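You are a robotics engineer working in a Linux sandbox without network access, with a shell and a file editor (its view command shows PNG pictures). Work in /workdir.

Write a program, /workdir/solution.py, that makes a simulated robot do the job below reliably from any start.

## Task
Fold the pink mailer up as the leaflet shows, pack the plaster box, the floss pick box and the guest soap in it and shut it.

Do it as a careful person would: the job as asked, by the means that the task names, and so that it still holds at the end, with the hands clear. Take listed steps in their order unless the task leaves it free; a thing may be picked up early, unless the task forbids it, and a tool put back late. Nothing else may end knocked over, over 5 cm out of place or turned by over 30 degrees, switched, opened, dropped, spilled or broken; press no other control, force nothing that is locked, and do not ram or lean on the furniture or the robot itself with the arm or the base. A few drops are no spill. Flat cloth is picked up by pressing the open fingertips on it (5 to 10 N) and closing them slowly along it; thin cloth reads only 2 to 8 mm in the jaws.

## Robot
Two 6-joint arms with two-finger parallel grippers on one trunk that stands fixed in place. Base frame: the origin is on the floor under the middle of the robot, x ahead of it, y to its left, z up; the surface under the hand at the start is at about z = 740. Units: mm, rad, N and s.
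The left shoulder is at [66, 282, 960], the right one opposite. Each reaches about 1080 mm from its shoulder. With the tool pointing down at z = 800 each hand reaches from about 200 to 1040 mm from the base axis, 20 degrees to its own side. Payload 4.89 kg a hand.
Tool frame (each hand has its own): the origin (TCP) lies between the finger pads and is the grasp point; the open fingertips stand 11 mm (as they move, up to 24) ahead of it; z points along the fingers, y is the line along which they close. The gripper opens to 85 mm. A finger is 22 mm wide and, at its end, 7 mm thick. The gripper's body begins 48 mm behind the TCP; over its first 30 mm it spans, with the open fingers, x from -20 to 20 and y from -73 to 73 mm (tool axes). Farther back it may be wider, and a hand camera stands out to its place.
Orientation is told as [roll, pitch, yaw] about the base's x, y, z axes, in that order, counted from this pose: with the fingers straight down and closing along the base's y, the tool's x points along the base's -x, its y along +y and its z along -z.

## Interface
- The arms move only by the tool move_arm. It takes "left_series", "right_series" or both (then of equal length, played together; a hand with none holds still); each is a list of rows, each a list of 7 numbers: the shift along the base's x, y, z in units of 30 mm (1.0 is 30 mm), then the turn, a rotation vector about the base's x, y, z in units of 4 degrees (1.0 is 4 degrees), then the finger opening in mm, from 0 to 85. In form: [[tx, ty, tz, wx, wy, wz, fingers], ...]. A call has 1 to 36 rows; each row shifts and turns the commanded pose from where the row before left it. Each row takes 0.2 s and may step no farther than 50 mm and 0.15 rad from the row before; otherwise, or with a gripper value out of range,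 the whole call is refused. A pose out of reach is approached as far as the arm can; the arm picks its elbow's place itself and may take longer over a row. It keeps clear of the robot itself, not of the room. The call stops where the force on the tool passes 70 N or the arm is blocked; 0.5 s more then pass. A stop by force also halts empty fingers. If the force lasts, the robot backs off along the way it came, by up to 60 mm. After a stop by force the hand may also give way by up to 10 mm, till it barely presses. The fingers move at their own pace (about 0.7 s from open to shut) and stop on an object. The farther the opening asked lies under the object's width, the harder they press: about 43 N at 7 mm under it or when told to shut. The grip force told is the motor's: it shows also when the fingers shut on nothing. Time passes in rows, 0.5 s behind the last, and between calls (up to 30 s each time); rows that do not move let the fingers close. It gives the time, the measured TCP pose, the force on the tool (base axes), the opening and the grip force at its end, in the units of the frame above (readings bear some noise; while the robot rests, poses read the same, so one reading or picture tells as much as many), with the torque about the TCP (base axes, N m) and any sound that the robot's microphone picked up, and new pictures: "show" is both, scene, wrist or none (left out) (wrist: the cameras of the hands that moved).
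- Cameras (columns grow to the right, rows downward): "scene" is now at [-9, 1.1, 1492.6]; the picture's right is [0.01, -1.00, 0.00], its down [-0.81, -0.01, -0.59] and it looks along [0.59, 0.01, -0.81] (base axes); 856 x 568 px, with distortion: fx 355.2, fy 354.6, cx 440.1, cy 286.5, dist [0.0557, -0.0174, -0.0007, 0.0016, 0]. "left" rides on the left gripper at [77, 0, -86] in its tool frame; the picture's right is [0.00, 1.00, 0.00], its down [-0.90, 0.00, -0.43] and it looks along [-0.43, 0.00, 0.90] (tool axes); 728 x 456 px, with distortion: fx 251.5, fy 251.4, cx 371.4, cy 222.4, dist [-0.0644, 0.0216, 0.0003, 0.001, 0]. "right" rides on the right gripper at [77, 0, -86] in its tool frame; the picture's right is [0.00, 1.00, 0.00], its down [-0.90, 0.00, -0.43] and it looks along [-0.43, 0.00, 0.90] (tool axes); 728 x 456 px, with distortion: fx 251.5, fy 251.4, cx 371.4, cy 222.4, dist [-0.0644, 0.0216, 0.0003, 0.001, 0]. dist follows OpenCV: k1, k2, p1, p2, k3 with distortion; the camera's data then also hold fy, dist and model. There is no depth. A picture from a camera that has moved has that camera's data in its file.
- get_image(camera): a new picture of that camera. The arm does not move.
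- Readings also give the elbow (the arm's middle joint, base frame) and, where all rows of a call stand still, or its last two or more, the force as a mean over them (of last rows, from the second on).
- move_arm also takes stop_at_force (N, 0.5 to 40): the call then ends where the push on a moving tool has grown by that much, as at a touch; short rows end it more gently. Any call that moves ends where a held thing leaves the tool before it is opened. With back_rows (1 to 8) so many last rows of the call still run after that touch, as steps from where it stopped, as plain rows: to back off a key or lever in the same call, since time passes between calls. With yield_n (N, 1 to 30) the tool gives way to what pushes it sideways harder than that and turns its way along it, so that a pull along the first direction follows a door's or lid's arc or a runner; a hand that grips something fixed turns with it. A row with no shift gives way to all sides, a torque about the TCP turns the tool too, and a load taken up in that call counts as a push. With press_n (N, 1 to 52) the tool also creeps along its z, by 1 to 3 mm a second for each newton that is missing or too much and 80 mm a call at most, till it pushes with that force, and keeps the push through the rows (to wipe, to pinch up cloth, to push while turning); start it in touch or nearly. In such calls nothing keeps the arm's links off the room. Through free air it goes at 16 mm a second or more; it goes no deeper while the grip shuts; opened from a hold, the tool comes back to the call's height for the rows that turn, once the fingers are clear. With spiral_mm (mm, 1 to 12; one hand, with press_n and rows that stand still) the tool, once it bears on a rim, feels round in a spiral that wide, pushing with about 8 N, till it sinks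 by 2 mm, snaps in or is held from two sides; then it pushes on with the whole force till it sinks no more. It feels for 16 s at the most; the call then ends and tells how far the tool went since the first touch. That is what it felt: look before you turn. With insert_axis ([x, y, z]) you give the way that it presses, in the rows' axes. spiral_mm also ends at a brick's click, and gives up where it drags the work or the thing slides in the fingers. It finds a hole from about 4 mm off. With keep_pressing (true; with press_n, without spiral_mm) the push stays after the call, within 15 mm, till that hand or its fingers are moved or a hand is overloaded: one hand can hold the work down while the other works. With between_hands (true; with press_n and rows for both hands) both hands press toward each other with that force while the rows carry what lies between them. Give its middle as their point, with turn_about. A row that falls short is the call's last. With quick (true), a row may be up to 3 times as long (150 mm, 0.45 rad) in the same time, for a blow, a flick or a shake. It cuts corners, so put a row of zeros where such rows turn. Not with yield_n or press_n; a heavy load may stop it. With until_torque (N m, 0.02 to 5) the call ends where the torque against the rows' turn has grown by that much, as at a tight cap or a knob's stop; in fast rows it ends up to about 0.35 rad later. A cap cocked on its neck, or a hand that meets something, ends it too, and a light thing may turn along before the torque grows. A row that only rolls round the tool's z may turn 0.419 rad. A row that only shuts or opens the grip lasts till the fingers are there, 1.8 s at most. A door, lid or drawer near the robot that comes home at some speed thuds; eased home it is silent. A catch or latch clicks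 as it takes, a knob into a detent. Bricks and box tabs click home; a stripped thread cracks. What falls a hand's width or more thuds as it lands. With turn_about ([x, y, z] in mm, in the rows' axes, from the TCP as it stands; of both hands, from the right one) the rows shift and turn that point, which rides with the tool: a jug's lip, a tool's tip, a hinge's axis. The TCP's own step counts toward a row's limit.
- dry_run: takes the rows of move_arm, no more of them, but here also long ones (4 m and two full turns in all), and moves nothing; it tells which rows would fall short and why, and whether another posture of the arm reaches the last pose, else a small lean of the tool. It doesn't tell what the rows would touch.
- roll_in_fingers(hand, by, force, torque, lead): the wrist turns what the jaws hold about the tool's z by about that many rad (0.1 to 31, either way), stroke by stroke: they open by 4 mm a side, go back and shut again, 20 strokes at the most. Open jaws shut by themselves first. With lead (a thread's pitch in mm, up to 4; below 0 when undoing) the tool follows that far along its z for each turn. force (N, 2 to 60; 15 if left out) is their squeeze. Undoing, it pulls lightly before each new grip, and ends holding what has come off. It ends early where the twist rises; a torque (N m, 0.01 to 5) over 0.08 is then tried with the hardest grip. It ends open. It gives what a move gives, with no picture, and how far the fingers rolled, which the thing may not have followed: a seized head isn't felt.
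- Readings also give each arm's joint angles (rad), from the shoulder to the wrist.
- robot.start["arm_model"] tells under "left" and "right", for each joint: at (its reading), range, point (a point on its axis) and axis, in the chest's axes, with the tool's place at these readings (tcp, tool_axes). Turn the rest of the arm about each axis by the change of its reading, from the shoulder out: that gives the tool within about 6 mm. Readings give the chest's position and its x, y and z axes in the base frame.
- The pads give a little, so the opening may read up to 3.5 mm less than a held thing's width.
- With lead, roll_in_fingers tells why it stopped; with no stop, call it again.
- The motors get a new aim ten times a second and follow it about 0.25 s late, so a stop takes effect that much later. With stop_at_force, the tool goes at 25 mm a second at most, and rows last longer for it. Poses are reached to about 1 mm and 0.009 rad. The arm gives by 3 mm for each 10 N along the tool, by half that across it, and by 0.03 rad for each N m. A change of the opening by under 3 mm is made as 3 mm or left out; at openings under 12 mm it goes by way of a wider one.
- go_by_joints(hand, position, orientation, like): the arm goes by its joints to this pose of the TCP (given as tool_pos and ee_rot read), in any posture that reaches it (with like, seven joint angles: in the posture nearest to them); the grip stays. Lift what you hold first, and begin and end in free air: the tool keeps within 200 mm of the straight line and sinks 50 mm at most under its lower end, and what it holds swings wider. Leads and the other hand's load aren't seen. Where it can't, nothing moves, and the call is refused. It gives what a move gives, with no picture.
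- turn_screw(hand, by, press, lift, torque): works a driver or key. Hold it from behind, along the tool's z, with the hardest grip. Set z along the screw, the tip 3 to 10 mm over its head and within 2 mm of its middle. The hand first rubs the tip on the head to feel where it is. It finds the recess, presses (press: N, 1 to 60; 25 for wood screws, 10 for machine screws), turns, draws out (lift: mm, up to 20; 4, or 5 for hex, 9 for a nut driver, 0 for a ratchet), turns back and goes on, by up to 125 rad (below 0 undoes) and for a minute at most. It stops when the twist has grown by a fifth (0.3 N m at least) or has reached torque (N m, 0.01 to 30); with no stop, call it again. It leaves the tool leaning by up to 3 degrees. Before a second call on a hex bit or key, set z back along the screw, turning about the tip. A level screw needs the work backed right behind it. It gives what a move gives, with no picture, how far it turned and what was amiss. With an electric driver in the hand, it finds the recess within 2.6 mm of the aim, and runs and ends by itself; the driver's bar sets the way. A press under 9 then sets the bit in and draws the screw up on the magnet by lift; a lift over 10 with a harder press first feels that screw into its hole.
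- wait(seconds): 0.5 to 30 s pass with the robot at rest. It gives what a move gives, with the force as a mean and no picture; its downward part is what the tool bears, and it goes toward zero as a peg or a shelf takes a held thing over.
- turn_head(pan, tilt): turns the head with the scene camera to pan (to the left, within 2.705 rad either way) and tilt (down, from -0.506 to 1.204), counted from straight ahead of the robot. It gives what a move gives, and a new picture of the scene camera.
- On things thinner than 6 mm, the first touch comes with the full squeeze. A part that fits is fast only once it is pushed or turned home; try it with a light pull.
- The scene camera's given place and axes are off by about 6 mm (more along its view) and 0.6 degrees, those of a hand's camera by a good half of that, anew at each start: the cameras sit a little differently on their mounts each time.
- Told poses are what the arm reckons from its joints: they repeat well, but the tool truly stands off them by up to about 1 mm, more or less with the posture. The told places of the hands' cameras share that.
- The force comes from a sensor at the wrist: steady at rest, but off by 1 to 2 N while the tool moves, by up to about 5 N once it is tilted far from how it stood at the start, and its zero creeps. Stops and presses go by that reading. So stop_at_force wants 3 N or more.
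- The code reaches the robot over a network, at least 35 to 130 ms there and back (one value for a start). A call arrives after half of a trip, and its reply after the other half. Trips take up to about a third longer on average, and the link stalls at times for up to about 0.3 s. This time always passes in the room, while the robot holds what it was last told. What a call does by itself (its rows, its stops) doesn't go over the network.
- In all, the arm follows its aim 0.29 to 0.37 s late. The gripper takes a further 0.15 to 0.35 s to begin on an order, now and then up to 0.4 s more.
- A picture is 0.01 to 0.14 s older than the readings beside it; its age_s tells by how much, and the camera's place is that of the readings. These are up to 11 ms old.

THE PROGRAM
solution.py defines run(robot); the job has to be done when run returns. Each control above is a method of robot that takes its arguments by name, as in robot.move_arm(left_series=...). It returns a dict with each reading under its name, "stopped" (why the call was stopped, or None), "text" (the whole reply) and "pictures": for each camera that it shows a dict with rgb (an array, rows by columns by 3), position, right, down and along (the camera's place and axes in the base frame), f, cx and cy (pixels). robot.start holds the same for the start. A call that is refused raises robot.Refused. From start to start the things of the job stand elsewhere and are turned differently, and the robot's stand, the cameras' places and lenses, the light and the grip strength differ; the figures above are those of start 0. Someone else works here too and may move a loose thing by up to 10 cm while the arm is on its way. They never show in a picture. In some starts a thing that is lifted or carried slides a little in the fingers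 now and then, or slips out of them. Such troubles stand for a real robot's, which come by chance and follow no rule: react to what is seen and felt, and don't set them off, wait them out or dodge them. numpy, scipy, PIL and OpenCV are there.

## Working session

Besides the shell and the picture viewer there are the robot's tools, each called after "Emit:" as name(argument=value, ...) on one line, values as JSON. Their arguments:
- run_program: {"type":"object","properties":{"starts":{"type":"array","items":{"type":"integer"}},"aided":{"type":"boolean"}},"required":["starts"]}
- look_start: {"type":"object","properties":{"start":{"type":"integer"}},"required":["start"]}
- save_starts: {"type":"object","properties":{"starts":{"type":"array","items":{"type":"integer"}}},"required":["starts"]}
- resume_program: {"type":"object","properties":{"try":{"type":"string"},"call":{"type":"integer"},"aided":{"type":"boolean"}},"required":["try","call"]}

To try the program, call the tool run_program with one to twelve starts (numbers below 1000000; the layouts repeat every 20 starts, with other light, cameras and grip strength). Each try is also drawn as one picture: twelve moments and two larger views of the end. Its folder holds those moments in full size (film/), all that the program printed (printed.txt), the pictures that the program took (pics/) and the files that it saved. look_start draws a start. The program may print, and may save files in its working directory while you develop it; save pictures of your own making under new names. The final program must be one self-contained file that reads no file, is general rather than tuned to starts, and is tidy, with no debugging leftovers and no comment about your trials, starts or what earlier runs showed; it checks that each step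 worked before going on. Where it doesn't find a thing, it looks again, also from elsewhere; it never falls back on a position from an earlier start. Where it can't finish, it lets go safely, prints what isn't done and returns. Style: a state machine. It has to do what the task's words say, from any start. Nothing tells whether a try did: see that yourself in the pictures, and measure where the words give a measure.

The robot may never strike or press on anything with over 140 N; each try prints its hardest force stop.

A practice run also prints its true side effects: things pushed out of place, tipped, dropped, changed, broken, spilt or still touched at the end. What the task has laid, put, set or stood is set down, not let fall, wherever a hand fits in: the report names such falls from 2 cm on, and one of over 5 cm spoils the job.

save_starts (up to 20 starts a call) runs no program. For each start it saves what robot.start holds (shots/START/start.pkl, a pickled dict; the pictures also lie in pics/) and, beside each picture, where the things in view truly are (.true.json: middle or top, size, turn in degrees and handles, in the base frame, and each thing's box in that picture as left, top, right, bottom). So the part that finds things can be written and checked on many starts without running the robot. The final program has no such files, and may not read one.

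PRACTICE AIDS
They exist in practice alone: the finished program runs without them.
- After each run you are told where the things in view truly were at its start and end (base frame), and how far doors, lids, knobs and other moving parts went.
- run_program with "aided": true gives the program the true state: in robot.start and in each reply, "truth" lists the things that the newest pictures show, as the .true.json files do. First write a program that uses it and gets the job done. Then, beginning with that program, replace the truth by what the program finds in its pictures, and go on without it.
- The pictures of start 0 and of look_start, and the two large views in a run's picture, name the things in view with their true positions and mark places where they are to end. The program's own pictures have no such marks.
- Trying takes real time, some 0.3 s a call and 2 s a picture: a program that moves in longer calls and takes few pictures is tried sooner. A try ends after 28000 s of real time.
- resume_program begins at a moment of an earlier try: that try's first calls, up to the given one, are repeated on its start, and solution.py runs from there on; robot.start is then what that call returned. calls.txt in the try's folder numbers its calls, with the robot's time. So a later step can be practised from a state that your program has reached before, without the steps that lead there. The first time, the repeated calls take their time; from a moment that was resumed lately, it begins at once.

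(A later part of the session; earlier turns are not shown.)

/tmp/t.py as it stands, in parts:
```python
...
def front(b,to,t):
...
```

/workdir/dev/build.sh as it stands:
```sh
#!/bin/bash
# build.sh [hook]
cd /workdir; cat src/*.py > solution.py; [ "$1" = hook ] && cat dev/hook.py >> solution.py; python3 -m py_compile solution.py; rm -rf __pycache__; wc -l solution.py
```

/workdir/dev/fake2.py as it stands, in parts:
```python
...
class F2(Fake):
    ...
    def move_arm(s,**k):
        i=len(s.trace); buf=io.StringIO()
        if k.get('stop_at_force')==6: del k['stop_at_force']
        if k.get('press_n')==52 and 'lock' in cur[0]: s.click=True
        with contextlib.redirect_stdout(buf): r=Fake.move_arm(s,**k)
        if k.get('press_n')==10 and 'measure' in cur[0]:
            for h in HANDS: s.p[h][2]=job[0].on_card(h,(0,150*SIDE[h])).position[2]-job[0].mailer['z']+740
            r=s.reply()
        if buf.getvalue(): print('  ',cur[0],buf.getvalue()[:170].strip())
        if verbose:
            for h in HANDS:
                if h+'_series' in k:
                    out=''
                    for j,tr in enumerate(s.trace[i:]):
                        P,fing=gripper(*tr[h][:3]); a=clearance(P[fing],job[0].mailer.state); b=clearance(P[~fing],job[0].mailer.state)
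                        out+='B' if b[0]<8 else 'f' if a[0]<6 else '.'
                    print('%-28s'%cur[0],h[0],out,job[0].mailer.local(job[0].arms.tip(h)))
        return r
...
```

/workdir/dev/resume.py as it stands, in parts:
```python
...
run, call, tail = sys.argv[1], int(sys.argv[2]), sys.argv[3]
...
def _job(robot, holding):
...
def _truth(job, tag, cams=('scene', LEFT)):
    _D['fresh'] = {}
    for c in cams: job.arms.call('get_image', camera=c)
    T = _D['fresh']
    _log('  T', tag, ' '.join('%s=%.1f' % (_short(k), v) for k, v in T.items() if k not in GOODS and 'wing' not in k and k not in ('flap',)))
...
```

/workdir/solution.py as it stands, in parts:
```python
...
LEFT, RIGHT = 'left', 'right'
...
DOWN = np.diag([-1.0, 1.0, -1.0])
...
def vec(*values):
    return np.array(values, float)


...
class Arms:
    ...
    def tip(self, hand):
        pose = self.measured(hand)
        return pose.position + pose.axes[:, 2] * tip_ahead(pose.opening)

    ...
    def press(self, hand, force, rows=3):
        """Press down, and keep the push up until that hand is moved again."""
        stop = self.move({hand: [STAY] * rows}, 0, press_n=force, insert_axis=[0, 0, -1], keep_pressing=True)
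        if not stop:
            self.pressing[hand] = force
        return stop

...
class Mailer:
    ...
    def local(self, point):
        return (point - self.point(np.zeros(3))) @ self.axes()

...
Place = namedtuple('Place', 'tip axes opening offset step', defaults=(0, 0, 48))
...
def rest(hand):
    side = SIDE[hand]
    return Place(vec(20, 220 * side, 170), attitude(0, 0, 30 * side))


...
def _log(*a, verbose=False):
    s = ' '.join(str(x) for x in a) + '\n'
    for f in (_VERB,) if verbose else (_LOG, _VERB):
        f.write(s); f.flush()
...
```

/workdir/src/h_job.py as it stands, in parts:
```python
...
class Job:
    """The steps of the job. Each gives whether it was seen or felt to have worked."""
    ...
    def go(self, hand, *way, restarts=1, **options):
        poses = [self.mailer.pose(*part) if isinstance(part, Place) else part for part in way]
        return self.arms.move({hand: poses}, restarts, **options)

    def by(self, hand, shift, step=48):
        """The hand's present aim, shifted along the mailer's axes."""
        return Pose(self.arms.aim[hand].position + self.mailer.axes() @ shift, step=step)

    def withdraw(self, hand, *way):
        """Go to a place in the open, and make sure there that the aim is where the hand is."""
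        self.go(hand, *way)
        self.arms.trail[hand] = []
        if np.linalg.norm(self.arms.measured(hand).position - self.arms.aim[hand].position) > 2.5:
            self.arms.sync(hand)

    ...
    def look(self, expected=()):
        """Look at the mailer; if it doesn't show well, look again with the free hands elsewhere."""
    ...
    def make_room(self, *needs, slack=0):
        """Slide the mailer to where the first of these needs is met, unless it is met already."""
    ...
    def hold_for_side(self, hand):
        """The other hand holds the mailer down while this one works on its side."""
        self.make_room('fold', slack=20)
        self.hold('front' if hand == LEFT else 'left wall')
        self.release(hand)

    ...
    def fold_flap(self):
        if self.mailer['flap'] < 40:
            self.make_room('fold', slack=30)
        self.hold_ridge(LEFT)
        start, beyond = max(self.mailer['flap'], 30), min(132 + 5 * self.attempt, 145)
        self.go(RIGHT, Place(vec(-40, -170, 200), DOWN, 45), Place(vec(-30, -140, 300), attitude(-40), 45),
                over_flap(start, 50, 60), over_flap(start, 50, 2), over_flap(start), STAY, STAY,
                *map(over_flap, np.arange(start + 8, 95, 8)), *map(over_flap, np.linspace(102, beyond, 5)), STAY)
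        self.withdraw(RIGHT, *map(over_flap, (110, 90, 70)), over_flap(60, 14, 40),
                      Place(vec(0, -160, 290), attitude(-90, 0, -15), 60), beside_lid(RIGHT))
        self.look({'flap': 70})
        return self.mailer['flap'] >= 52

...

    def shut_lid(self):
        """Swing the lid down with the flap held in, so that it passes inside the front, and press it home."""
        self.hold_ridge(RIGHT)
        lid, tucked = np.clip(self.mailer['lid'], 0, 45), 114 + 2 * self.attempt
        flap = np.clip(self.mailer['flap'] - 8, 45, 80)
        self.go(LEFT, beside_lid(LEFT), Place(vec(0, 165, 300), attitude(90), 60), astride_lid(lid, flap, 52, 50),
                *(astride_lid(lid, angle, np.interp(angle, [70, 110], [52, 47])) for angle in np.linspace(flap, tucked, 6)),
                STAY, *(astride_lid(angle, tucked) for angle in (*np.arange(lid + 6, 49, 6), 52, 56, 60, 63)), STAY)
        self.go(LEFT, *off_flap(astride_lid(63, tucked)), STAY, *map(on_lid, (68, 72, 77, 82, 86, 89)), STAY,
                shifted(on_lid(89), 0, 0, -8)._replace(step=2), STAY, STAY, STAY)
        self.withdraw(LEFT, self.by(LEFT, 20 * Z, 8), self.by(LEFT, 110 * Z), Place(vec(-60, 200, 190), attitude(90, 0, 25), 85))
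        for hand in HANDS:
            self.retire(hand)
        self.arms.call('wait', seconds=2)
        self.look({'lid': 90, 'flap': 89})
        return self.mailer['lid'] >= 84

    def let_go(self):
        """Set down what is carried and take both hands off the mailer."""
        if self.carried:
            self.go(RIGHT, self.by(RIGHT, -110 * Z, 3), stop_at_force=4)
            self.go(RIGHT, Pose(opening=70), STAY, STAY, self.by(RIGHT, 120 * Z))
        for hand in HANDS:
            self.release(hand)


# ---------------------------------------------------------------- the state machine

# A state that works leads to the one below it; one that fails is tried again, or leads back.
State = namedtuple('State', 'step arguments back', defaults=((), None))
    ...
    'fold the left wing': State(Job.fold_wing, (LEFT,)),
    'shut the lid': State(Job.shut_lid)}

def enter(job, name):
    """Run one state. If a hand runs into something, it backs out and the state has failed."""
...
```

```bash
cd /workdir && python3 - <<'EOF'
p='src/h_job.py'; s=open(p).read()
s=s.replace('''    def shut_lid(self):
        """Swing the lid down with the flap held in, so that it passes inside the front, and press it home."""''','''    def lower_lid(self):
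        """Swing the lid down with the flap held in, so that it passes inside the front."""''')
s=s.replace('''        self.arms.call('wait', seconds=2)
        self.look({'lid': 90, 'flap': 89})
        return self.mailer['lid'] >= 84
''','''        self.look({'lid': 90, 'flap': 89})
        return self.mailer['lid'] >= 70

    def press_lid(self):
        """Press the lid home, feel that it is level with the walls, and see that it stays so."""
        above = Place(vec(-35, 0, 135), DOWN)
        self.go(LEFT, above)
        self.go(LEFT, Place(vec(-35, 0, 80), DOWN, step=4), stop_at_force=8)
        self.arms.press(LEFT, 6 + 2 * self.attempt)
        level = self.mailer.local(self.arms.tip(LEFT))[2] < 82
        self.withdraw(LEFT, self.by(LEFT, 15 * Z, 8), above, rest(LEFT))
        self.arms.call('wait', seconds=2)
        self.look({'lid': 90})
        return level and self.mailer['lid'] >= 85
''')
s=s.replace("""    'shut the lid': State(Job.shut_lid)}""","""    'lower the lid': State(Job.lower_lid),
    'press the lid home': State(Job.press_lid)}""")
s=s.replace("""            self.make_room('fold', slack=30)""","""            self.make_room('fold', slack=20)""")
open(p,'w').write(s)
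EOF
cat > dev/t6.py <<'EOF'
def run(robot):
  try:
    job = _job(robot, {})
    for k in range(2):
        job.attempt = 2 * k
        enter(job, 'press the lid home'); _truth(job, 'after')
  except Exception: _log(traceback.format_exc())
EOF
python3 dev/fake2.py 6; python3 dev/resume.py 030_start606 289 dev/t6.py; tail -32 solution.py | cut -c1-200
```

```text
Stopped: it failed 6 times to press the lid home. Not done: press the lid home.
6 calls 177 time 441
1595 solution.py
    _note(robot.start)
    try: _run(robot)
    except Exception: _log(traceback.format_exc())
    _log('end t=%.0f' % _D['t'])


_STATE = {'x': 480.5899340515733, 'y': 330.9740857144417, 'z': 740.2255657344654, 'yaw': -0.0315326383828959, 'front': 89.66706506581818, 'back': 88.23035906686603, 'lid': 84.4236094084684, 'flap': 92
_LOOSE = {'flap', 'front', 'left wing', 'lid', 'back', 'right wing'}
_MOUNT = {'scene': [2.7312104529035834, -1.7249909358654256, -4.98230516065593, 0.4240118835131096, 0.4230977345558647, -0.388976790636909], 'left': [0.3430349282033182, -1.4246859720165006, 1.6485401

def _job(robot, holding):
    job = Job(robot); _D['job'], _D['state'] = job, 'x'
    job.mailer.state, job.mailer.loose = dict(_STATE), set(_LOOSE)
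    job.mailer.mount.update({k: vec(*v) for k, v in _MOUNT.items()})
    job.holding = dict(holding)
    for h in HANDS:
        if job.arms.aim[h].opening < 12: job.arms.aim[h] = job.arms.aim[h]._replace(opening=0)
    for h, n in holding.items(): job.arms.pressing[h] = HOLDS[n].force
    Job.make_room = lambda *a, **k: None
    return job
def _truth(job, tag, cams=('scene', LEFT)):
    _D['fresh'] = {}
    for c in cams: job.arms.call('get_image', camera=c)
    T = _D['fresh']
    _log('  T', tag, ' '.join('%s=%.1f' % (_short(k), v) for k, v in T.items() if k not in GOODS and 'wing' not in k and k not in ('flap',)))
def run(robot):
  try:
    job = _job(robot, {})
    for k in range(2):
        job.attempt = 2 * k
        enter(job, 'press the lid home'); _truth(job, 'after')
  except Exception: _log(traceback.format_exc())
```

```bash
cd /workdir && sed -i "s/if k.get('stop_at_force')==6: del/if k.get('stop_at_force') in (6,8): del/" dev/fake2.py && for n in 6 11 3; do python3 dev/fake2.py $n; done
```

```text
The mailer is folded, packed and shut.
6 calls 152 time 394
The mailer is folded, packed and shut.
11 calls 165 time 410
The mailer is folded, packed and shut.
3 calls 152 time 391
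```

Emit:
resume_program(try="030_start606", call=289, aided=true)

```text
start 606: the program ran to its end; ended at 525 s after 20 calls; force stops 2, the hardest at 84 N; side effects: none; picture: runs/031_start606/film.png
truly, at the start (base frame, mm): pink mailer middle [484.0, 138.0, 741.0], turned -128.0 degrees; plaster box middle [554.0, -440.0, 752.0], turned -15.0 degrees; pink mailer inside top [487.0, 135.0, 743.0], turned -128.0 degrees; floss pick box middle [571.0, -359.0, 752.0], turned -12.0 degrees; guest soap middle [589.0, -278.0, 753.0], turned -9.0 degrees; order tray middle [571.0, -359.0, 746.0], turned -12.0 degrees; grey tub middle [568.0, -625.0, 760.0], turned -90.0 degrees; pink mailer back wall middle [563.0, 77.0, 741.0], turned to -0.0 degrees (shut 90.0, open 0.0); pink mailer lid middle [641.0, 17.0, 741.0], turned to 0.0 degrees (shut 90.0, open 0.0); security tag middle [398.0, -640.0, 750.0], turned -110.0 degrees; pink mailer right back ear middle [487.0, -20.0, 741.0], turned to 0.0 degrees (shut 90.0, open 0.0); pink mailer left back ear middle [637.0, 175.0, 741.0], turned to 0.0 degrees (shut 90.0, open 0.0); pink mailer right lid wing middle [570.0, -75.0, 741.0], turned to 0.0 degrees (shut 90.0, open 0.0); pink mailer left lid wing middle [712.0, 109.0, 741.0], turned to 0.0 degrees (shut 90.0, open 0.0); pink mailer right outer wall middle [400.0, 29.0, 741.0], turned to -0.0 degrees (shut 90.0, open 0.0); pink mailer left outer wall middle [567.0, 246.0, 741.0], turned to 0.0 degrees (shut 90.0, open 0.0)
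truly, at the end (base frame, mm): pink mailer middle [498.0, 215.0, 741.0], turned -82.0 degrees; plaster box middle [508.0, 227.0, 751.0], turned 7.0 degrees; pink mailer inside top [502.0, 216.0, 743.0], turned -82.0 degrees; floss pick box middle [501.0, 278.0, 751.0], turned 8.0 degrees; guest soap middle [492.0, 280.0, 769.0], turned 8.0 degrees; pink mailer left lid wing middle [539.0, 338.0, 878.0], turned to -5.4 degrees (shut 90.0, open 0.0); pink mailer left wall top middle [484.0, 309.0, 818.0], turned to 90.5 degrees (shut 90.0, open 0.0); pink mailer tuck flap middle [528.0, 220.0, 967.0], turned to 29.1 degrees (shut 90.0, open 0.0); pink mailer lid middle [553.0, 223.0, 878.0], turned to 4.0 degrees (shut 90.0, open 0.0); pink mailer left inner wall middle [485.0, 306.0, 780.0], turned to 89.0 degrees (shut 90.0, open 0.0); pink mailer left outer wall middle [484.0, 313.0, 780.0], turned to 89.7 degrees (shut 90.0, open 0.0); pink mailer left front ear middle [451.0, 304.0, 779.0], turned to 89.6 degrees (shut 90.0, open 0.0); pink mailer front wall middle [437.0, 206.0, 780.0], turned to 89.8 degrees (shut 90.0, open 0.0); pink mailer back wall middle [558.0, 224.0, 780.0], turned to 90.8 degrees (shut 90.0, open 0.0); pink mailer right wall top middle [511.0, 121.0, 818.0], turned to 93.4 degrees (shut 90.0, open 0.0); pink mailer right lid wing middle [569.0, 108.0, 878.0], turned to 0.0 degrees (shut 90.0, open 0.0)
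truly, parts that move: pink mailer back wall turns from 90 (shut) to 0 (open) degrees: -0 at the start, -0 to 91 on the way, 90.8 at the end; pink mailer lid turns from 90 (shut) to 0 (open) degrees: 0 at the start, -1.5 to 14.1 on the way, 4 at the end; pink mailer right back ear turns from 90 (shut) to 0 (open) degrees: 0 at the start, 0 to 89.6 on the way, 89.6 at the end; pink mailer left back ear turns from 90 (shut) to 0 (open) degrees: 0 at the start, 0 to 0 on the way, 0 at the end; pink mailer right lid wing turns from 90 (shut) to 0 (open) degrees: 0 at the start, 0 to 0 on the way, 0 at the end; pink mailer left lid wing turns from 90 (shut) to 0 (open) degrees: 0 at the start, -7.6 to 0 on the way, -5.4 at the end; pink mailer right outer wall turns from 90 (shut) to 0 (open) degrees: -0 at the start, -0 to 89.7 on the way, 89.7 at the end; pink mailer left outer wall turns from 90 (shut) to 0 (open) degrees: 0 at the start, 0 to 90 on the way, 89.7 at the end
```

View /workdir/runs/031_start606/film.png

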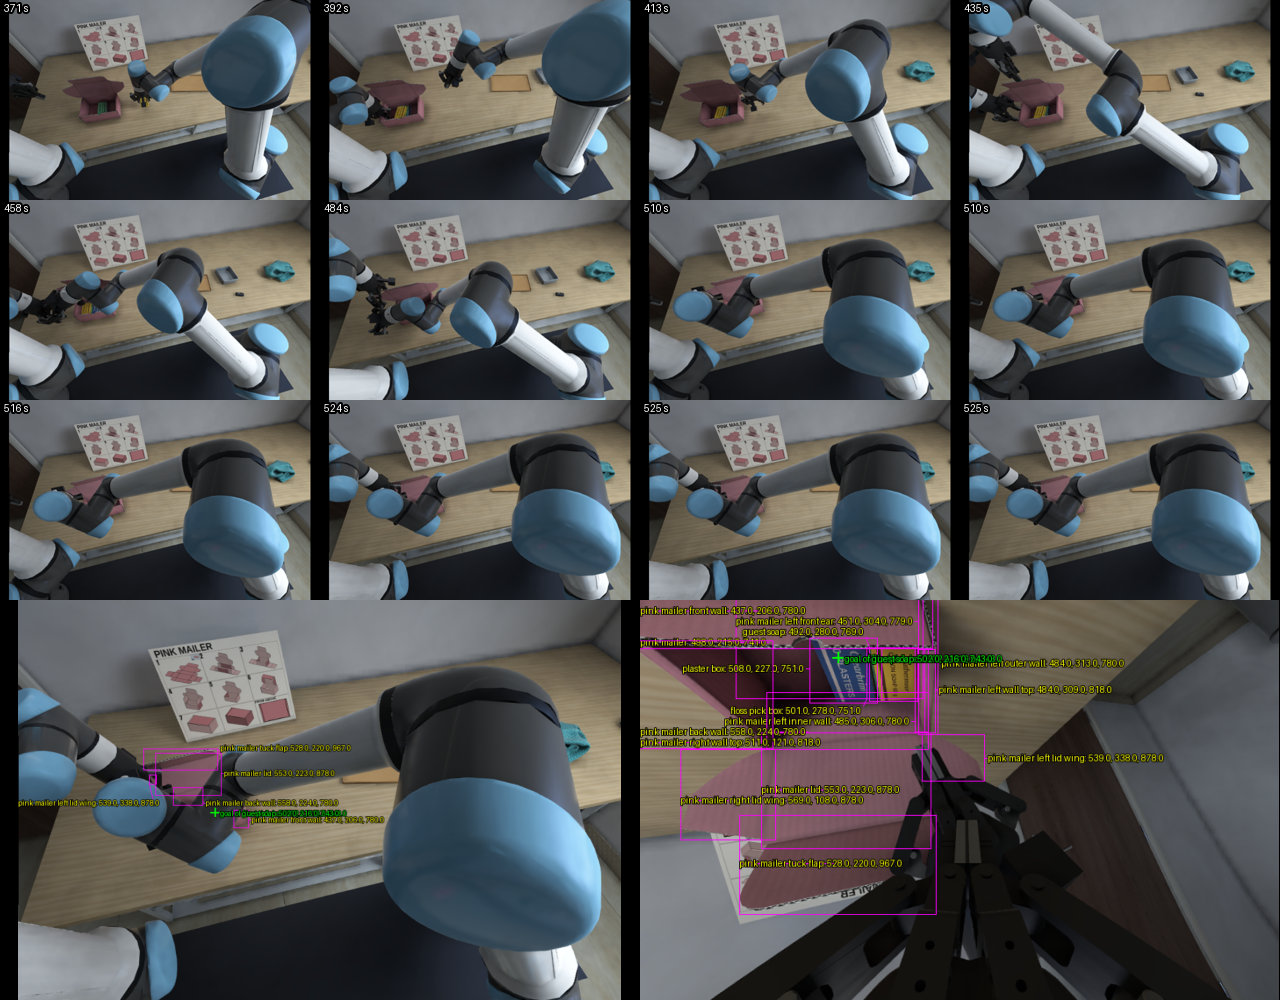

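```bash
cd /workdir && cat runs/031_start606/verbose.txt | cut -c1-220; wc -l runs/031_start606/calls.txt; diff <(head -289 runs/031_start606/calls.txt) runs/030_start606/calls.txt | head -30; cat runs/031_start606/printed.txt
```

```text
press the lid home t=0
    1 t=502 m7  l[-35.8   0.2 134.2] e[-0.8  0.4 -0.8] F[0.1 1.3 0.3] o0.0/27  
    2 t=504 m14 stop_ l[-35.2  -0.5 127. ] e[-0.3 -0.5 47. ] F[-0.4 -0.  -0.3] o0.0/27  
    3 t=505 m3 press,inser,keep_ l[-35.1  -0.4 127. ] e[-0.2 -0.4 47. ] F[-0.3 -0.2  0.1] o0.0/26  
    4 t=508 m9  l[ 19.7 220.  168.9] e[-0.2  0.1 -1.2] F[ 0.  -1.   0.2] o0.0/27  
    5 t=510 w0 secon l[ 19.7 219.9 168.8] e[-0.2  0.  -1.2] F[ 0.  -0.8  0. ] o0.0/27 | r[-58.2 -25.4 236.2] e[-0.1 -0.   0. ] F[-0.4 -0.3  0.5] o0.0/24  
  #8 M497,215,8.3 e[-1.3 -0.2  0.3] back=33(91) lid=63(4) flap=42(29) lwi=90(-5) rwi=92(0) 81/870 73/853 73/847 78/909 75/881 532/412 569/405 5.2s UNSEEN FIX back,lid,lwi,rwi
  FAILED
  T after x=498.0 y=215.0 yaw=8.0 tilt=0.0 lri=90.5 lid=4.0 lfea=89.6 lli=89.0 lwa=89.7 front=89.8 rri=93.4 back=90.8
press the lid home (again 2) t=510
    11 t=518 m8  l[-12.7  75.9 144.1] e[23.4 81.7  8.3] F[11.  47.6 -0.2] o0.0/26  
    12 t=519 m14 stop_ l[-12.7  75.  144.3] e[23.4 81.1 63.5] F[10.7 46.4  0. ] o0.0/27  
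    13 t=520 m3 press,inser,keep_ l[-12.6  75.  144.4] e[23.5 81.1 63.5] F[10.7 46.5  0. ] o0.0/26  
    14 t=522 m10  l[-14.   74.3 150.1] e[ -33.2 -151.7  -17.4] F[17.3 57.8 -7.6] o0.0/26  
    15 t=524 w0 secon l[-14.1  74.3 150.2] e[-0.1  0.   0.1] F[17.4 57.5 -7.9] o0.0/26 | r[-63.9  87.8 241.9] e[ -3.4 -14.    5.3] F[-17.4 -58.1   8.8] o0.0/23  
  #18 M497,216,8.1 e[-0.5  1.2  0.1] lid=-1(4) flap=41(29) 599/41 0.4s  
  FAILED
  T after x=498.0 y=215.0 yaw=8.0 tilt=0.0 lri=90.5 lid=4.0 lli=89.0 lwa=89.7 lfea=89.6 front=89.8 back=90.8 rri=93.4
309 runs/031_start606/calls.txt
210,289c210,289
< 210 373.8 s move_arm
< 211 375.6 s move_arm
< 212 377.3 s move_arm
< 213 379.9 s move_arm
< 214 380.0 s get_image
< 215 384.3 s move_arm
< 216 385.7 s move_arm
< 217 385.9 s get_image
< 218 386.0 s get_image
< 219 386.2 s get_image
< 220 389.3 s move_arm
< 221 391.9 s move_arm
< 222 392.0 s get_image
< 223 392.1 s get_image
< 224 392.3 s get_image
< 225 395.0 s move_arm
< 226 396.6 s move_arm
< 227 397.8 s move_arm
< 228 400.1 s move_arm
< 229 400.2 s get_image
< 230 402.7 s move_arm
< 231 402.8 s get_image
< 232 404.2 s move_arm
< 233 404.4 s get_image
< 234 407.6 s move_arm
< 235 409.8 s move_arm
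< 236 411.2 s move_arm
< 237 412.3 s move_arm
< 238 412.4 s get_image
```

```bash
cd /workdir && dev/build.sh hook
```

```text
1595 solution.py
```

Emit:
run_program(starts=[700,703,705,706,708,710,711,715,716,717,719,707])

```text
start 700: the program ran to its end; ended at 508 s after 280 calls; force stops 0; side effects: none; picture: runs/032_start700/film.png
truly, at the start (base frame, mm): pink mailer middle [506.0, 311.0, 741.0], turned -90.0 degrees; plaster box middle [592.0, -132.0, 752.0], turned 140.0 degrees; pink mailer inside top [510.0, 311.0, 743.0], turned -90.0 degrees; floss pick box middle [542.0, -198.0, 752.0], turned 143.0 degrees; guest soap middle [492.0, -264.0, 753.0], turned 146.0 degrees; order tray middle [542.0, -198.0, 746.0], turned 143.0 degrees; pink mailer back wall middle [606.0, 311.0, 741.0], turned to -0.0 degrees (shut 90.0, open 0.0); pink mailer right back ear middle [605.0, 188.0, 741.0], turned to 0.0 degrees (shut 90.0, open 0.0); pink mailer left back ear middle [604.0, 434.0, 741.0], turned to 0.0 degrees (shut 90.0, open 0.0); pink mailer right outer wall middle [507.0, 174.0, 741.0], turned to -0.0 degrees (shut 90.0, open 0.0); pink mailer left outer wall middle [505.0, 448.0, 741.0], turned to 0.0 degrees (shut 90.0, open 0.0); pink mailer lid middle [704.0, 312.0, 741.0], turned to 0.0 degrees (shut 90.0, open 0.0); pink mailer front wall middle [406.0, 310.0, 741.0], turned to 0.0 degrees (shut 90.0, open 0.0); pink mailer right wall top middle [507.0, 132.0, 741.0], turned to 0.0 degrees (shut 90.0, open 0.0); pink mailer left wall top middle [505.0, 490.0, 741.0], turned to 0.0 degrees (shut 90.0, open 0.0); pink mailer right lid wing middle [705.0, 196.0, 741.0], turned to 0.0 degrees (shut 90.0,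 open 0.0)
truly, at the end (base frame, mm): pink mailer left wall top middle [473.0, 346.0, 818.0], turned to 92.9 degrees (shut 90.0, open 0.0); pink mailer right wall top middle [479.0, 155.0, 818.0], turned to 93.0 degrees (shut 90.0, open 0.0); pink mailer left outer wall middle [473.0, 349.0, 780.0], turned to 89.7 degrees (shut 90.0, open 0.0); pink mailer right outer wall middle [479.0, 152.0, 780.0], turned to 89.7 degrees (shut 90.0, open 0.0); pink mailer right lid wing middle [480.0, 164.0, 787.0], turned to 90.4 degrees (shut 90.0, open 0.0); pink mailer left lid wing middle [475.0, 335.0, 787.0], turned to 95.1 degrees (shut 90.0, open 0.0); pink mailer left inner wall middle [474.0, 342.0, 780.0], turned to 86.5 degrees (shut 90.0, open 0.0); pink mailer right inner wall middle [479.0, 159.0, 780.0], turned to 86.4 degrees (shut 90.0, open 0.0); pink mailer lid middle [476.0, 251.0, 816.0], turned to 91.2 degrees (shut 90.0, open 0.0); pink mailer back wall middle [537.0, 252.0, 780.0], turned to 91.0 degrees (shut 90.0, open 0.0); pink mailer tuck flap middle [417.0, 249.0, 779.0], turned to 88.4 degrees (shut 90.0, open 0.0); pink mailer front wall middle [414.0, 249.0, 780.0], turned to 89.3 degrees (shut 90.0, open 0.0); order tray middle [542.0, -198.0, 746.0], turned 143.0 degrees
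truly, parts that move: pink mailer back wall turns from 90 (shut) to 0 (open) degrees: -0 at the start, -0 to 151.8 on the way, 91 at the end; pink mailer right back ear turns from 90 (shut) to 0 (open) degrees: 0 at the start, -42.3 to 162.7 on the way, 89.7 at the end; pink mailer left back ear turns from 90 (shut) to 0 (open) degrees: 0 at the start, -42.3 to 154.7 on the way, 89.6 at the end; pink mailer right outer wall turns from 90 (shut) to 0 (open) degrees: -0 at the start, -0.1 to 90.4 on the way, 89.7 at the end; pink mailer left outer wall turns from 90 (shut) to 0 (open) degrees: 0 at the start, 0 to 90.4 on the way, 89.7 at the end; pink mailer lid turns from 90 (shut) to 0 (open) degrees: 0 at the start, -2 to 91.2 on the way, 91.2 at the end; pink mailer front wall turns from 90 (shut) to 0 (open) degrees: 0 at the start, 0 to 147.7 on the way, 89.3 at the end; pink mailer right wall top turns from 90 (shut) to 0 (open) degrees: 0 at the start, 0 to 94.5 on the way, 93 at the end
The mailer is folded, packed and shut.

start 703: the program ran to its end; ended at 499 s after 284 calls; force stops 0; side effects: none; picture: runs/032_start703/film.png
truly, at the start (base frame, mm): pink mailer middle [503.0, 253.0, 741.0], turned -137.0 degrees; plaster box middle [618.0, -148.0, 752.0], turned 124.0 degrees; pink mailer inside top [505.0, 250.0, 743.0], turned -137.0 degrees; floss pick box middle [552.0, -198.0, 752.0], turned 127.0 degrees; guest soap middle [485.0, -248.0, 753.0], turned 130.0 degrees; pink mailer left wall top middle [633.0, 375.0, 741.0], turned to 0.0 degrees (shut 90.0, open 0.0); pink mailer left outer wall middle [602.0, 347.0, 741.0], turned to 0.0 degrees (shut 90.0, open 0.0); pink mailer left inner wall middle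 [663.0, 404.0, 741.0], turned to 0.0 degrees (shut 90.0, open 0.0); pink mailer left back ear middle [660.0, 265.0, 741.0], turned to 0.0 degrees (shut 90.0, open 0.0); pink mailer left front ear middle [524.0, 409.0, 741.0], turned to -0.0 degrees (shut 90.0, open 0.0); order tray middle [552.0, -198.0, 746.0], turned 127.0 degrees; pink mailer back wall middle [571.0, 180.0, 741.0], turned to -0.0 degrees (shut 90.0, open 0.0); pink mailer front wall middle [434.0, 325.0, 741.0], turned to 0.0 degrees (shut 90.0, open 0.0); pink mailer left lid wing middle [723.0, 188.0, 741.0], turned to 0.0 degrees (shut 90.0, open 0.0); pink mailer lid middle [639.0, 108.0, 741.0], turned to 0.0 degrees (shut 90.0, open 0.0); grey tub middle [568.0, -475.0, 760.0], turned -90.0 degrees
truly, at the end (base frame, mm): pink mailer left wall top middle [488.0, 324.0, 818.0], turned to 92.8 degrees (shut 90.0, open 0.0); pink mailer right wall top middle [472.0, 134.0, 818.0], turned to 92.9 degrees (shut 90.0, open 0.0); pink mailer left outer wall middle [488.0, 327.0, 780.0], turned to 89.7 degrees (shut 90.0, open 0.0); pink mailer right outer wall middle [472.0, 130.0, 780.0], turned to 89.7 degrees (shut 90.0, open 0.0); pink mailer left lid wing middle [489.0, 315.0, 787.0], turned to 91.1 degrees (shut 90.0, open 0.0); pink mailer left inner wall middle [488.0, 320.0, 780.0], turned to 86.7 degrees (shut 90.0, open 0.0); pink mailer right lid wing middle [475.0, 142.0, 787.0], turned to 90.8 degrees (shut 90.0, open 0.0); pink mailer right inner wall middle [473.0, 138.0, 780.0], turned to 86.5 degrees (shut 90.0, open 0.0); pink mailer lid middle [481.0, 229.0, 816.0], turned to 91.3 degrees (shut 90.0, open 0.0); pink mailer back wall middle [541.0, 224.0, 780.0], turned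 to 90.9 degrees (shut 90.0, open 0.0); order tray middle [551.0, -198.0, 746.0], turned 127.0 degrees; pink mailer tuck flap middle [422.0, 234.0, 779.0], turned to 88.4 degrees (shut 90.0, open 0.0); pink mailer front wall middle [419.0, 234.0, 780.0], turned to 89.4 degrees (shut 90.0, open 0.0)
truly, parts that move: pink mailer left wall top turns from 90 (shut) to 0 (open) degrees: 0 at the start, -1.1 to 94.8 on the way, 92.8 at the end; pink mailer left outer wall turns from 90 (shut) to 0 (open) degrees: 0 at the start, 0 to 90.4 on the way, 89.7 at the end; pink mailer left inner wall turns from 90 (shut) to 0 (open) degrees: 0 at the start, 0 to 122.2 on the way, 86.7 at the end; pink mailer left back ear turns from 90 (shut) to 0 (open) degrees: 0 at the start, -46.1 to 155.8 on the way, 89.6 at the end; pink mailer left front ear turns from 90 (shut) to 0 (open) degrees: -0 at the start, -27.8 to 164.7 on the way, 89.6 at the end; pink mailer back wall turns from 90 (shut) to 0 (open) degrees: -0 at the start, -0 to 152.8 on the way, 90.9 at the end; pink mailer front wall turns from 90 (shut) to 0 (open) degrees: 0 at the start, 0 to 148.5 on the way, 89.4 at the end; pink mailer left lid wing turns from 90 (shut) to 0 (open) degrees: 0 at the start, -1.3 to 172 on the way, 91.1 at the end
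The mailer is folded, packed and shut.

start 705: the program ran to its end; ended at 492 s after 289 calls; force stops 0; side effects: none; picture: runs/032_start705/film.png
truly, at the start (base frame, mm): pink mailer middle [416.0, 141.0, 741.0], turned -99.0 degrees; plaster box middle [349.0, -177.0, 752.0], turned 166.0 degrees; pink mailer inside top [419.0, 141.0, 743.0], turned -99.0 degrees; floss pick box middle [333.0, -258.0, 752.0], turned 169.0 degrees; guest soap middle [317.0, -340.0, 753.0], turned 172.0 degrees; pink mailer lid middle [612.0, 111.0, 741.0], turned to -0.0 degrees (shut 90.0, open 0.0); pink mailer back wall middle [515.0, 126.0, 741.0], turned to -0.0 degrees (shut 90.0, open 0.0); pink mailer right lid wing middle [594.0, -3.0, 741.0], turned to 0.0 degrees (shut 90.0, open 0.0); pink mailer tuck flap middle [705.0, 97.0, 741.0], turned to -0.0 degrees (shut 90.0, open 0.0); pink mailer left lid wing middle [629.0, 226.0, 741.0], turned to 0.0 degrees (shut 90.0, open 0.0); pink mailer right back ear middle [495.0, 5.0, 741.0], turned to 0.0 degrees (shut 90.0, open 0.0); pink mailer left back ear middle [531.0, 248.0, 741.0], turned to 0.0 degrees (shut 90.0, open 0.0); grey tub middle [518.0, -525.0, 760.0], turned -90.0 degrees; pink mailer right outer wall middle [395.0, 6.0, 741.0], turned to 0.0 degrees (shut 90.0, open 0.0); mailer leaflet middle [894.0, 80.0, 873.0], turned -91.0 degrees; pink mailer left outer wall middle [436.0, 277.0, 741.0], turned to 0.0 degrees (shut 90.0, open 0.0)
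truly, at the end (base frame, mm): pink mailer left wall top middle [491.0, 333.0, 818.0], turned to 93.3 degrees (shut 90.0, open 0.0); pink mailer right wall top middle [490.0, 142.0, 818.0], turned to 93.0 degrees (shut 90.0, open 0.0); pink mailer left outer wall middle [491.0, 336.0, 780.0], turned to 89.7 degrees (shut 90.0, open 0.0); pink mailer left lid wing middle [493.0, 324.0, 787.0], turned to 90.5 degrees (shut 90.0, open 0.0); pink mailer right outer wall middle [490.0, 139.0, 780.0], turned to 89.7 degrees (shut 90.0, open 0.0); pink mailer left inner wall middle [491.0, 329.0, 780.0], turned to 86.2 degrees (shut 90.0, open 0.0); pink mailer right lid wing middle [492.0, 151.0, 787.0], turned to 90.7 degrees (shut 90.0, open 0.0); pink mailer right inner wall middle [490.0, 146.0, 780.0], turned to 86.5 degrees (shut 90.0, open 0.0); pink mailer lid middle [491.0, 237.0, 816.0], turned to 91.3 degrees (shut 90.0, open 0.0); pink mailer back wall middle [551.0, 237.0, 780.0], turned to 90.9 degrees (shut 90.0, open 0.0); pink mailer tuck flap middle [432.0, 238.0, 779.0], turned to 88.4 degrees (shut 90.0, open 0.0); pink mailer front wall middle [429.0, 238.0, 780.0], turned to 89.3 degrees (shut 90.0, open 0.0); order tray middle [333.0, -258.0, 746.0], turned 169.0 degrees; mailer leaflet middle [894.0, 80.0, 873.0], turned -91.0 degrees
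truly, parts that move: pink mailer lid turns from 90 (shut) to 0 (open) degrees: -0 at the start, -1.1 to 91.3 on the way, 91.3 at the end; pink mailer back wall turns from 90 (shut) to 0 (open) degrees: -0 at the start, -0 to 152.6 on the way, 90.9 at the end; pink mailer right lid wing turns from 90 (shut) to 0 (open) degrees: 0 at the start, 0 to 172 on the way, 90.7 at the end; pink mailer tuck flap turns from 90 (shut) to 0 (open) degrees: -0 at the start, -0 to 129.1 on the way, 88.4 at the end; pink mailer left lid wing turns from 90 (shut) to 0 (open) degrees: 0 at the start, -1.4 to 172 on the way, 90.5 at the end; pink mailer right back ear turns from 90 (shut) to 0 (open) degrees: 0 at the start, -45.1 to 158.5 on the way, 90 at the end; pink mailer left back ear turns from 90 (shut) to 0 (open) degrees: 0 at the start, -45.1 to 156.1 on the way, 89.6 at the end; pink mailer right outer wall turns from 90 (shut) to 0 (open) degrees: 0 at the start, -0.1 to 90.4 on the way, 89.7 at the end
The mailer is folded, packed and shut.

start 706: the program ran to its end; ended at 486 s after 280 calls; force stops 0; side effects: none; picture: runs/032_start706/film.png
truly, at the start (base frame, mm): pink mailer middle [484.0, 138.0, 741.0], turned -128.0 degrees; plaster box middle [554.0, -440.0, 752.0], turned -15.0 degrees; pink mailer inside top [487.0, 136.0, 743.0], turned -128.0 degrees; floss pick box middle [572.0, -359.0, 752.0], turned -12.0 degrees; guest soap middle [589.0, -278.0, 753.0], turned -9.0 degrees; pink mailer left lid wing middle [712.0, 109.0, 741.0], turned to 0.0 degrees (shut 90.0, open 0.0); pink mailer left back ear middle [637.0, 175.0, 741.0], turned to 0.0 degrees (shut 90.0, open 0.0); pink mailer lid middle [641.0, 17.0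, 741.0], turned to 0.0 degrees (shut 90.0, open 0.0); pink mailer back wall middle [563.0, 77.0, 741.0], turned to -0.0 degrees (shut 90.0, open 0.0); pink mailer tuck flap middle [716.0, -41.0, 741.0], turned to -0.0 degrees (shut 90.0, open 0.0); pink mailer left outer wall middle [567.0, 247.0, 741.0], turned to 0.0 degrees (shut 90.0, open 0.0); pink mailer left wall top middle [593.0, 280.0, 741.0], turned to 0.0 degrees (shut 90.0, open 0.0); pink mailer left inner wall middle [618.0, 312.0, 741.0], turned to 0.0 degrees (shut 90.0, open 0.0); mailer leaflet middle [964.0, 104.0, 873.0], turned -84.0 degrees; pink mailer right lid wing middle [570.0, -75.0, 741.0], turned to 0.0 degrees (shut 90.0, open 0.0); pink mailer right back ear middle [487.0, -19.0, 741.0], turned to 0.0 degrees (shut 90.0, open 0.0)
truly, at the end (base frame, mm): pink mailer left wall top middle [480.0, 327.0, 818.0], turned to 93.3 degrees (shut 90.0, open 0.0); pink mailer right wall top middle [474.0, 137.0, 818.0], turned to 92.9 degrees (shut 90.0, open 0.0); pink mailer left outer wall middle [480.0, 331.0, 780.0], turned to 89.7 degrees (shut 90.0, open 0.0); pink mailer left lid wing middle [482.0, 319.0, 787.0], turned to 90.1 degrees (shut 90.0, open 0.0); pink mailer right outer wall middle [474.0, 134.0, 780.0], turned to 89.7 degrees (shut 90.0, open 0.0); pink mailer left inner wall middle [480.0, 324.0, 780.0], turned to 86.1 degrees (shut 90.0, open 0.0); pink mailer right lid wing middle [476.0, 145.0, 787.0], turned to 89.9 degrees (shut 90.0, open 0.0); pink mailer right inner wall middle [475.0, 141.0, 780.0], turned to 86.6 degrees (shut 90.0, open 0.0); pink mailer lid middle [478.0, 232.0, 816.0], turned to 91.3 degrees (shut 90.0, open 0.0); pink mailer back wall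 middle [538.0, 230.0, 780.0], turned to 90.9 degrees (shut 90.0, open 0.0); pink mailer tuck flap middle [419.0, 234.0, 779.0], turned to 88.4 degrees (shut 90.0, open 0.0); pink mailer front wall middle [416.0, 234.0, 780.0], turned to 89.4 degrees (shut 90.0, open 0.0); order tray middle [572.0, -359.0, 746.0], turned -12.0 degrees
truly, parts that move: pink mailer left lid wing turns from 90 (shut) to 0 (open) degrees: 0 at the start, -1.4 to 172 on the way, 90.1 at the end; pink mailer left back ear turns from 90 (shut) to 0 (open) degrees: 0 at the start, -45.2 to 155.6 on the way, 89.6 at the end; pink mailer lid turns from 90 (shut) to 0 (open) degrees: 0 at the start, -1.5 to 91.4 on the way, 91.3 at the end; pink mailer back wall turns from 90 (shut) to 0 (open) degrees: -0 at the start, -0 to 152.6 on the way, 90.9 at the end; pink mailer tuck flap turns from 90 (shut) to 0 (open) degrees: -0 at the start, -0 to 129.4 on the way, 88.4 at the end; pink mailer left outer wall turns from 90 (shut) to 0 (open) degrees: 0 at the start, 0 to 90.4 on the way, 89.7 at the end; pink mailer left wall top turns from 90 (shut) to 0 (open) degrees: 0 at the start, -1 to 94.8 on the way, 93.3 at the end; pink mailer left inner wall turns from 90 (shut) to 0 (open) degrees: 0 at the start, 0 to 122.2 on the way, 86.1 at the end
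The mailer is folded, packed and shut.

start 708: the program ran to its end; ended at 520 s after 287 calls; force stops 0; side effects: none; picture: runs/032_start708/film.png
truly, at the start (base frame, mm): pink mailer middle [501.0, 79.0, 741.0], turned -127.0 degrees; plaster box middle [631.0, -389.0, 752.0], turned 44.0 degrees; pink mailer inside top [504.0, 77.0, 743.0], turned -127.0 degrees; floss pick box middle [570.0, -332.0, 752.0], turned 47.0 degrees; guest soap middle [510.0, -276.0, 753.0], turned 50.0 degrees; order tray middle [570.0, -332.0, 746.0], turned 47.0 degrees; pink mailer left outer wall middle [583.0, 189.0, 741.0], turned to 0.0 degrees (shut 90.0, open 0.0); pink mailer back wall middle [582.0, 19.0, 741.0], turned to -0.0 degrees (shut 90.0, open 0.0); grey tub middle [618.0, -625.0, 760.0], turned -90.0 degrees; pink mailer left back ear middle [653.0, 119.0, 741.0], turned to 0.0 degrees (shut 90.0, open 0.0); security tag middle [448.0, -640.0, 750.0], turned -110.0 degrees; pink mailer left wall top middle [607.0, 223.0, 741.0], turned to 0.0 degrees (shut 90.0, open 0.0); pink mailer front wall middle [421.0, 138.0, 741.0], turned to 0.0 degrees (shut 90.0, open 0.0); pink mailer left front ear middle [495.0, 236.0, 741.0], turned to -0.0 degrees (shut 90.0, open 0.0); pink mailer left inner wall middle [632.0, 256.0, 741.0], turned to 0.0 degrees (shut 90.0, open 0.0); pink mailer lid middle [661.0, -39.0, 741.0], turned to -0.0 degrees (shut 90.0, open 0.0)
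truly, at the end (base frame, mm): pink mailer left wall top middle [499.0, 330.0, 818.0], turned to 93.2 degrees (shut 90.0, open 0.0); pink mailer right wall top middle [497.0, 140.0, 818.0], turned to 93.1 degrees (shut 90.0, open 0.0); pink mailer left outer wall middle [499.0, 334.0, 780.0], turned to 89.7 degrees (shut 90.0, open 0.0); pink mailer right outer wall middle [497.0, 137.0, 780.0], turned to 89.7 degrees (shut 90.0, open 0.0); pink mailer right lid wing middle [498.0, 149.0, 787.0], turned to 91.2 degrees (shut 90.0, open 0.0); pink mailer left lid wing middle [500.0, 320.0, 787.0], turned to 93.7 degrees (shut 90.0, open 0.0); pink mailer left inner wall middle [499.0, 327.0, 780.0], turned to 86.3 degrees (shut 90.0, open 0.0); pink mailer right inner wall middle [497.0, 144.0, 780.0], turned to 86.4 degrees (shut 90.0, open 0.0); pink mailer lid middle [498.0, 235.0, 816.0], turned to 91.2 degrees (shut 90.0, open 0.0); pink mailer back wall middle [558.0, 235.0, 780.0], turned to 91.0 degrees (shut 90.0, open 0.0); pink mailer tuck flap middle [439.0, 236.0, 779.0], turned to 88.5 degrees (shut 90.0, open 0.0); pink mailer front wall middle [436.0, 236.0, 780.0], turned to 89.3 degrees (shut 90.0, open 0.0); order tray middle [570.0, -332.0, 746.0], turned 47.0 degrees
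truly, parts that move: pink mailer left outer wall turns from 90 (shut) to 0 (open) degrees: 0 at the start, 0 to 90.4 on the way, 89.7 at the end; pink mailer back wall turns from 90 (shut) to 0 (open) degrees: -0 at the start, -0 to 151.4 on the way, 91 at the end; pink mailer left back ear turns from 90 (shut) to 0 (open) degrees: 0 at the start, -40.7 to 156.7 on the way, 89.6 at the end; pink mailer left wall top turns from 90 (shut) to 0 (open) degrees: 0 at the start, -1.1 to 94.8 on the way, 93.2 at the end; pink mailer front wall turns from 90 (shut) to 0 (open) degrees: 0 at the start, 0 to 148.5 on the way, 89.3 at the end; pink mailer left front ear turns from 90 (shut) to 0 (open) degrees: -0 at the start, -27.8 to 162.6 on the way, 89.6 at the end; pink mailer left inner wall turns from 90 (shut) to 0 (open) degrees: 0 at the start, 0 to 121.6 on the way, 86.3 at the end; pink mailer lid turns from 90 (shut) to 0 (open) degrees: -0 at the start, -1.5 to 91.2 on the way, 91.2 at the end
The mailer is folded, packed and shut.

start 710: the program ran to its end; ended at 497 s after 290 calls; force stops 0; side effects: none; picture: runs/032_start710/film.png
truly, at the start (base frame, mm): pink mailer middle [408.0, 208.0, 741.0], turned -107.0 degrees; plaster box middle [594.0, -202.0, 752.0], turned 77.0 degrees; pink mailer inside top [411.0, 207.0, 743.0], turned -107.0 degrees; floss pick box middle [513.0, -188.0, 752.0], turned 80.0 degrees; guest soap middle [431.0, -174.0, 753.0], turned 83.0 degrees; order tray middle [513.0, -188.0, 746.0], turned 80.0 degrees; pink mailer left back ear middle [538.0, 296.0, 741.0], turned to 0.0 degrees (shut 90.0, open 0.0); pink mailer left lid wing middle [631.0, 260.0, 741.0], turned to 0.0 degrees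 (shut 90.0, open 0.0); pink mailer right lid wing middle [562.0, 38.0, 741.0], turned to 0.0 degrees (shut 90.0, open 0.0); pink mailer back wall middle [503.0, 178.0, 741.0], turned to -0.0 degrees (shut 90.0, open 0.0); pink mailer lid middle [597.0, 149.0, 741.0], turned to -0.0 degrees (shut 90.0, open 0.0); pink mailer left outer wall middle [448.0, 339.0, 741.0], turned to 0.0 degrees (shut 90.0, open 0.0); pink mailer left wall top middle [461.0, 379.0, 741.0], turned to 0.0 degrees (shut 90.0, open 0.0); pink mailer right back ear middle [465.0, 61.0, 741.0], turned to 0.0 degrees (shut 90.0, open 0.0); pink mailer left inner wall middle [473.0, 418.0, 741.0], turned to 0.0 degrees (shut 90.0, open 0.0); pink mailer right inner wall middle [342.0, -2.0, 741.0], turned to 0.0 degrees (shut 90.0, open 0.0)
truly, at the end (base frame, mm): pink mailer left wall top middle [448.0, 320.0, 818.0], turned to 92.7 degrees (shut 90.0, open 0.0); pink mailer right wall top middle [452.0, 130.0, 818.0], turned to 93.0 degrees (shut 90.0, open 0.0); pink mailer left outer wall middle [448.0, 323.0, 780.0], turned to 89.7 degrees (shut 90.0, open 0.0); pink mailer right outer wall middle [452.0, 126.0, 780.0], turned to 89.7 degrees (shut 90.0, open 0.0); pink mailer left lid wing middle [450.0, 311.0, 787.0], turned to 91.0 degrees (shut 90.0, open 0.0); pink mailer left inner wall middle [448.0, 316.0, 780.0], turned to 86.8 degrees (shut 90.0, open 0.0); pink mailer right lid wing middle [453.0, 138.0, 787.0], turned to 90.7 degrees (shut 90.0, open 0.0); pink mailer right inner wall middle [452.0, 133.0, 780.0], turned to 86.5 degrees (shut 90.0, open 0.0); pink mailer lid middle [450.0, 225.0, 816.0], turned to 91.3 degrees (shut 90.0, open 0.0); order tray middle [512.0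, -188.0, 746.0], turned 80.0 degrees; pink mailer back wall middle [511.0, 226.0, 780.0], turned to 90.9 degrees (shut 90.0, open 0.0); pink mailer tuck flap middle [391.0, 224.0, 779.0], turned to 88.4 degrees (shut 90.0, open 0.0); pink mailer front wall middle [388.0, 224.0, 780.0], turned to 89.3 degrees (shut 90.0, open 0.0)
truly, parts that move: pink mailer left back ear turns from 90 (shut) to 0 (open) degrees: 0 at the start, -43.9 to 154.8 on the way, 89.5 at the end; pink mailer left lid wing turns from 90 (shut) to 0 (open) degrees: 0 at the start, -1.4 to 172 on the way, 91 at the end; pink mailer right lid wing turns from 90 (shut) to 0 (open) degrees: 0 at the start, 0 to 172 on the way, 90.7 at the end; pink mailer back wall turns from 90 (shut) to 0 (open) degrees: -0 at the start, -0 to 152.3 on the way, 90.9 at the end; pink mailer lid turns from 90 (shut) to 0 (open) degrees: -0 at the start, -2 to 91.3 on the way, 91.3 at the end; pink mailer left outer wall turns from 90 (shut) to 0 (open) degrees: 0 at the start, 0 to 90.4 on the way, 89.7 at the end; pink mailer left wall top turns from 90 (shut) to 0 (open) degrees: 0 at the start, -1 to 94.8 on the way, 92.7 at the end; pink mailer right back ear turns from 90 (shut) to 0 (open) degrees: 0 at the start, -43.9 to 159.8 on the way, 90 at the end
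The mailer is folded, packed and shut.

start 711: the program ran to its end; ended at 506 s after 305 calls; force stops 0; side effects: none; picture: runs/032_start711/film.png
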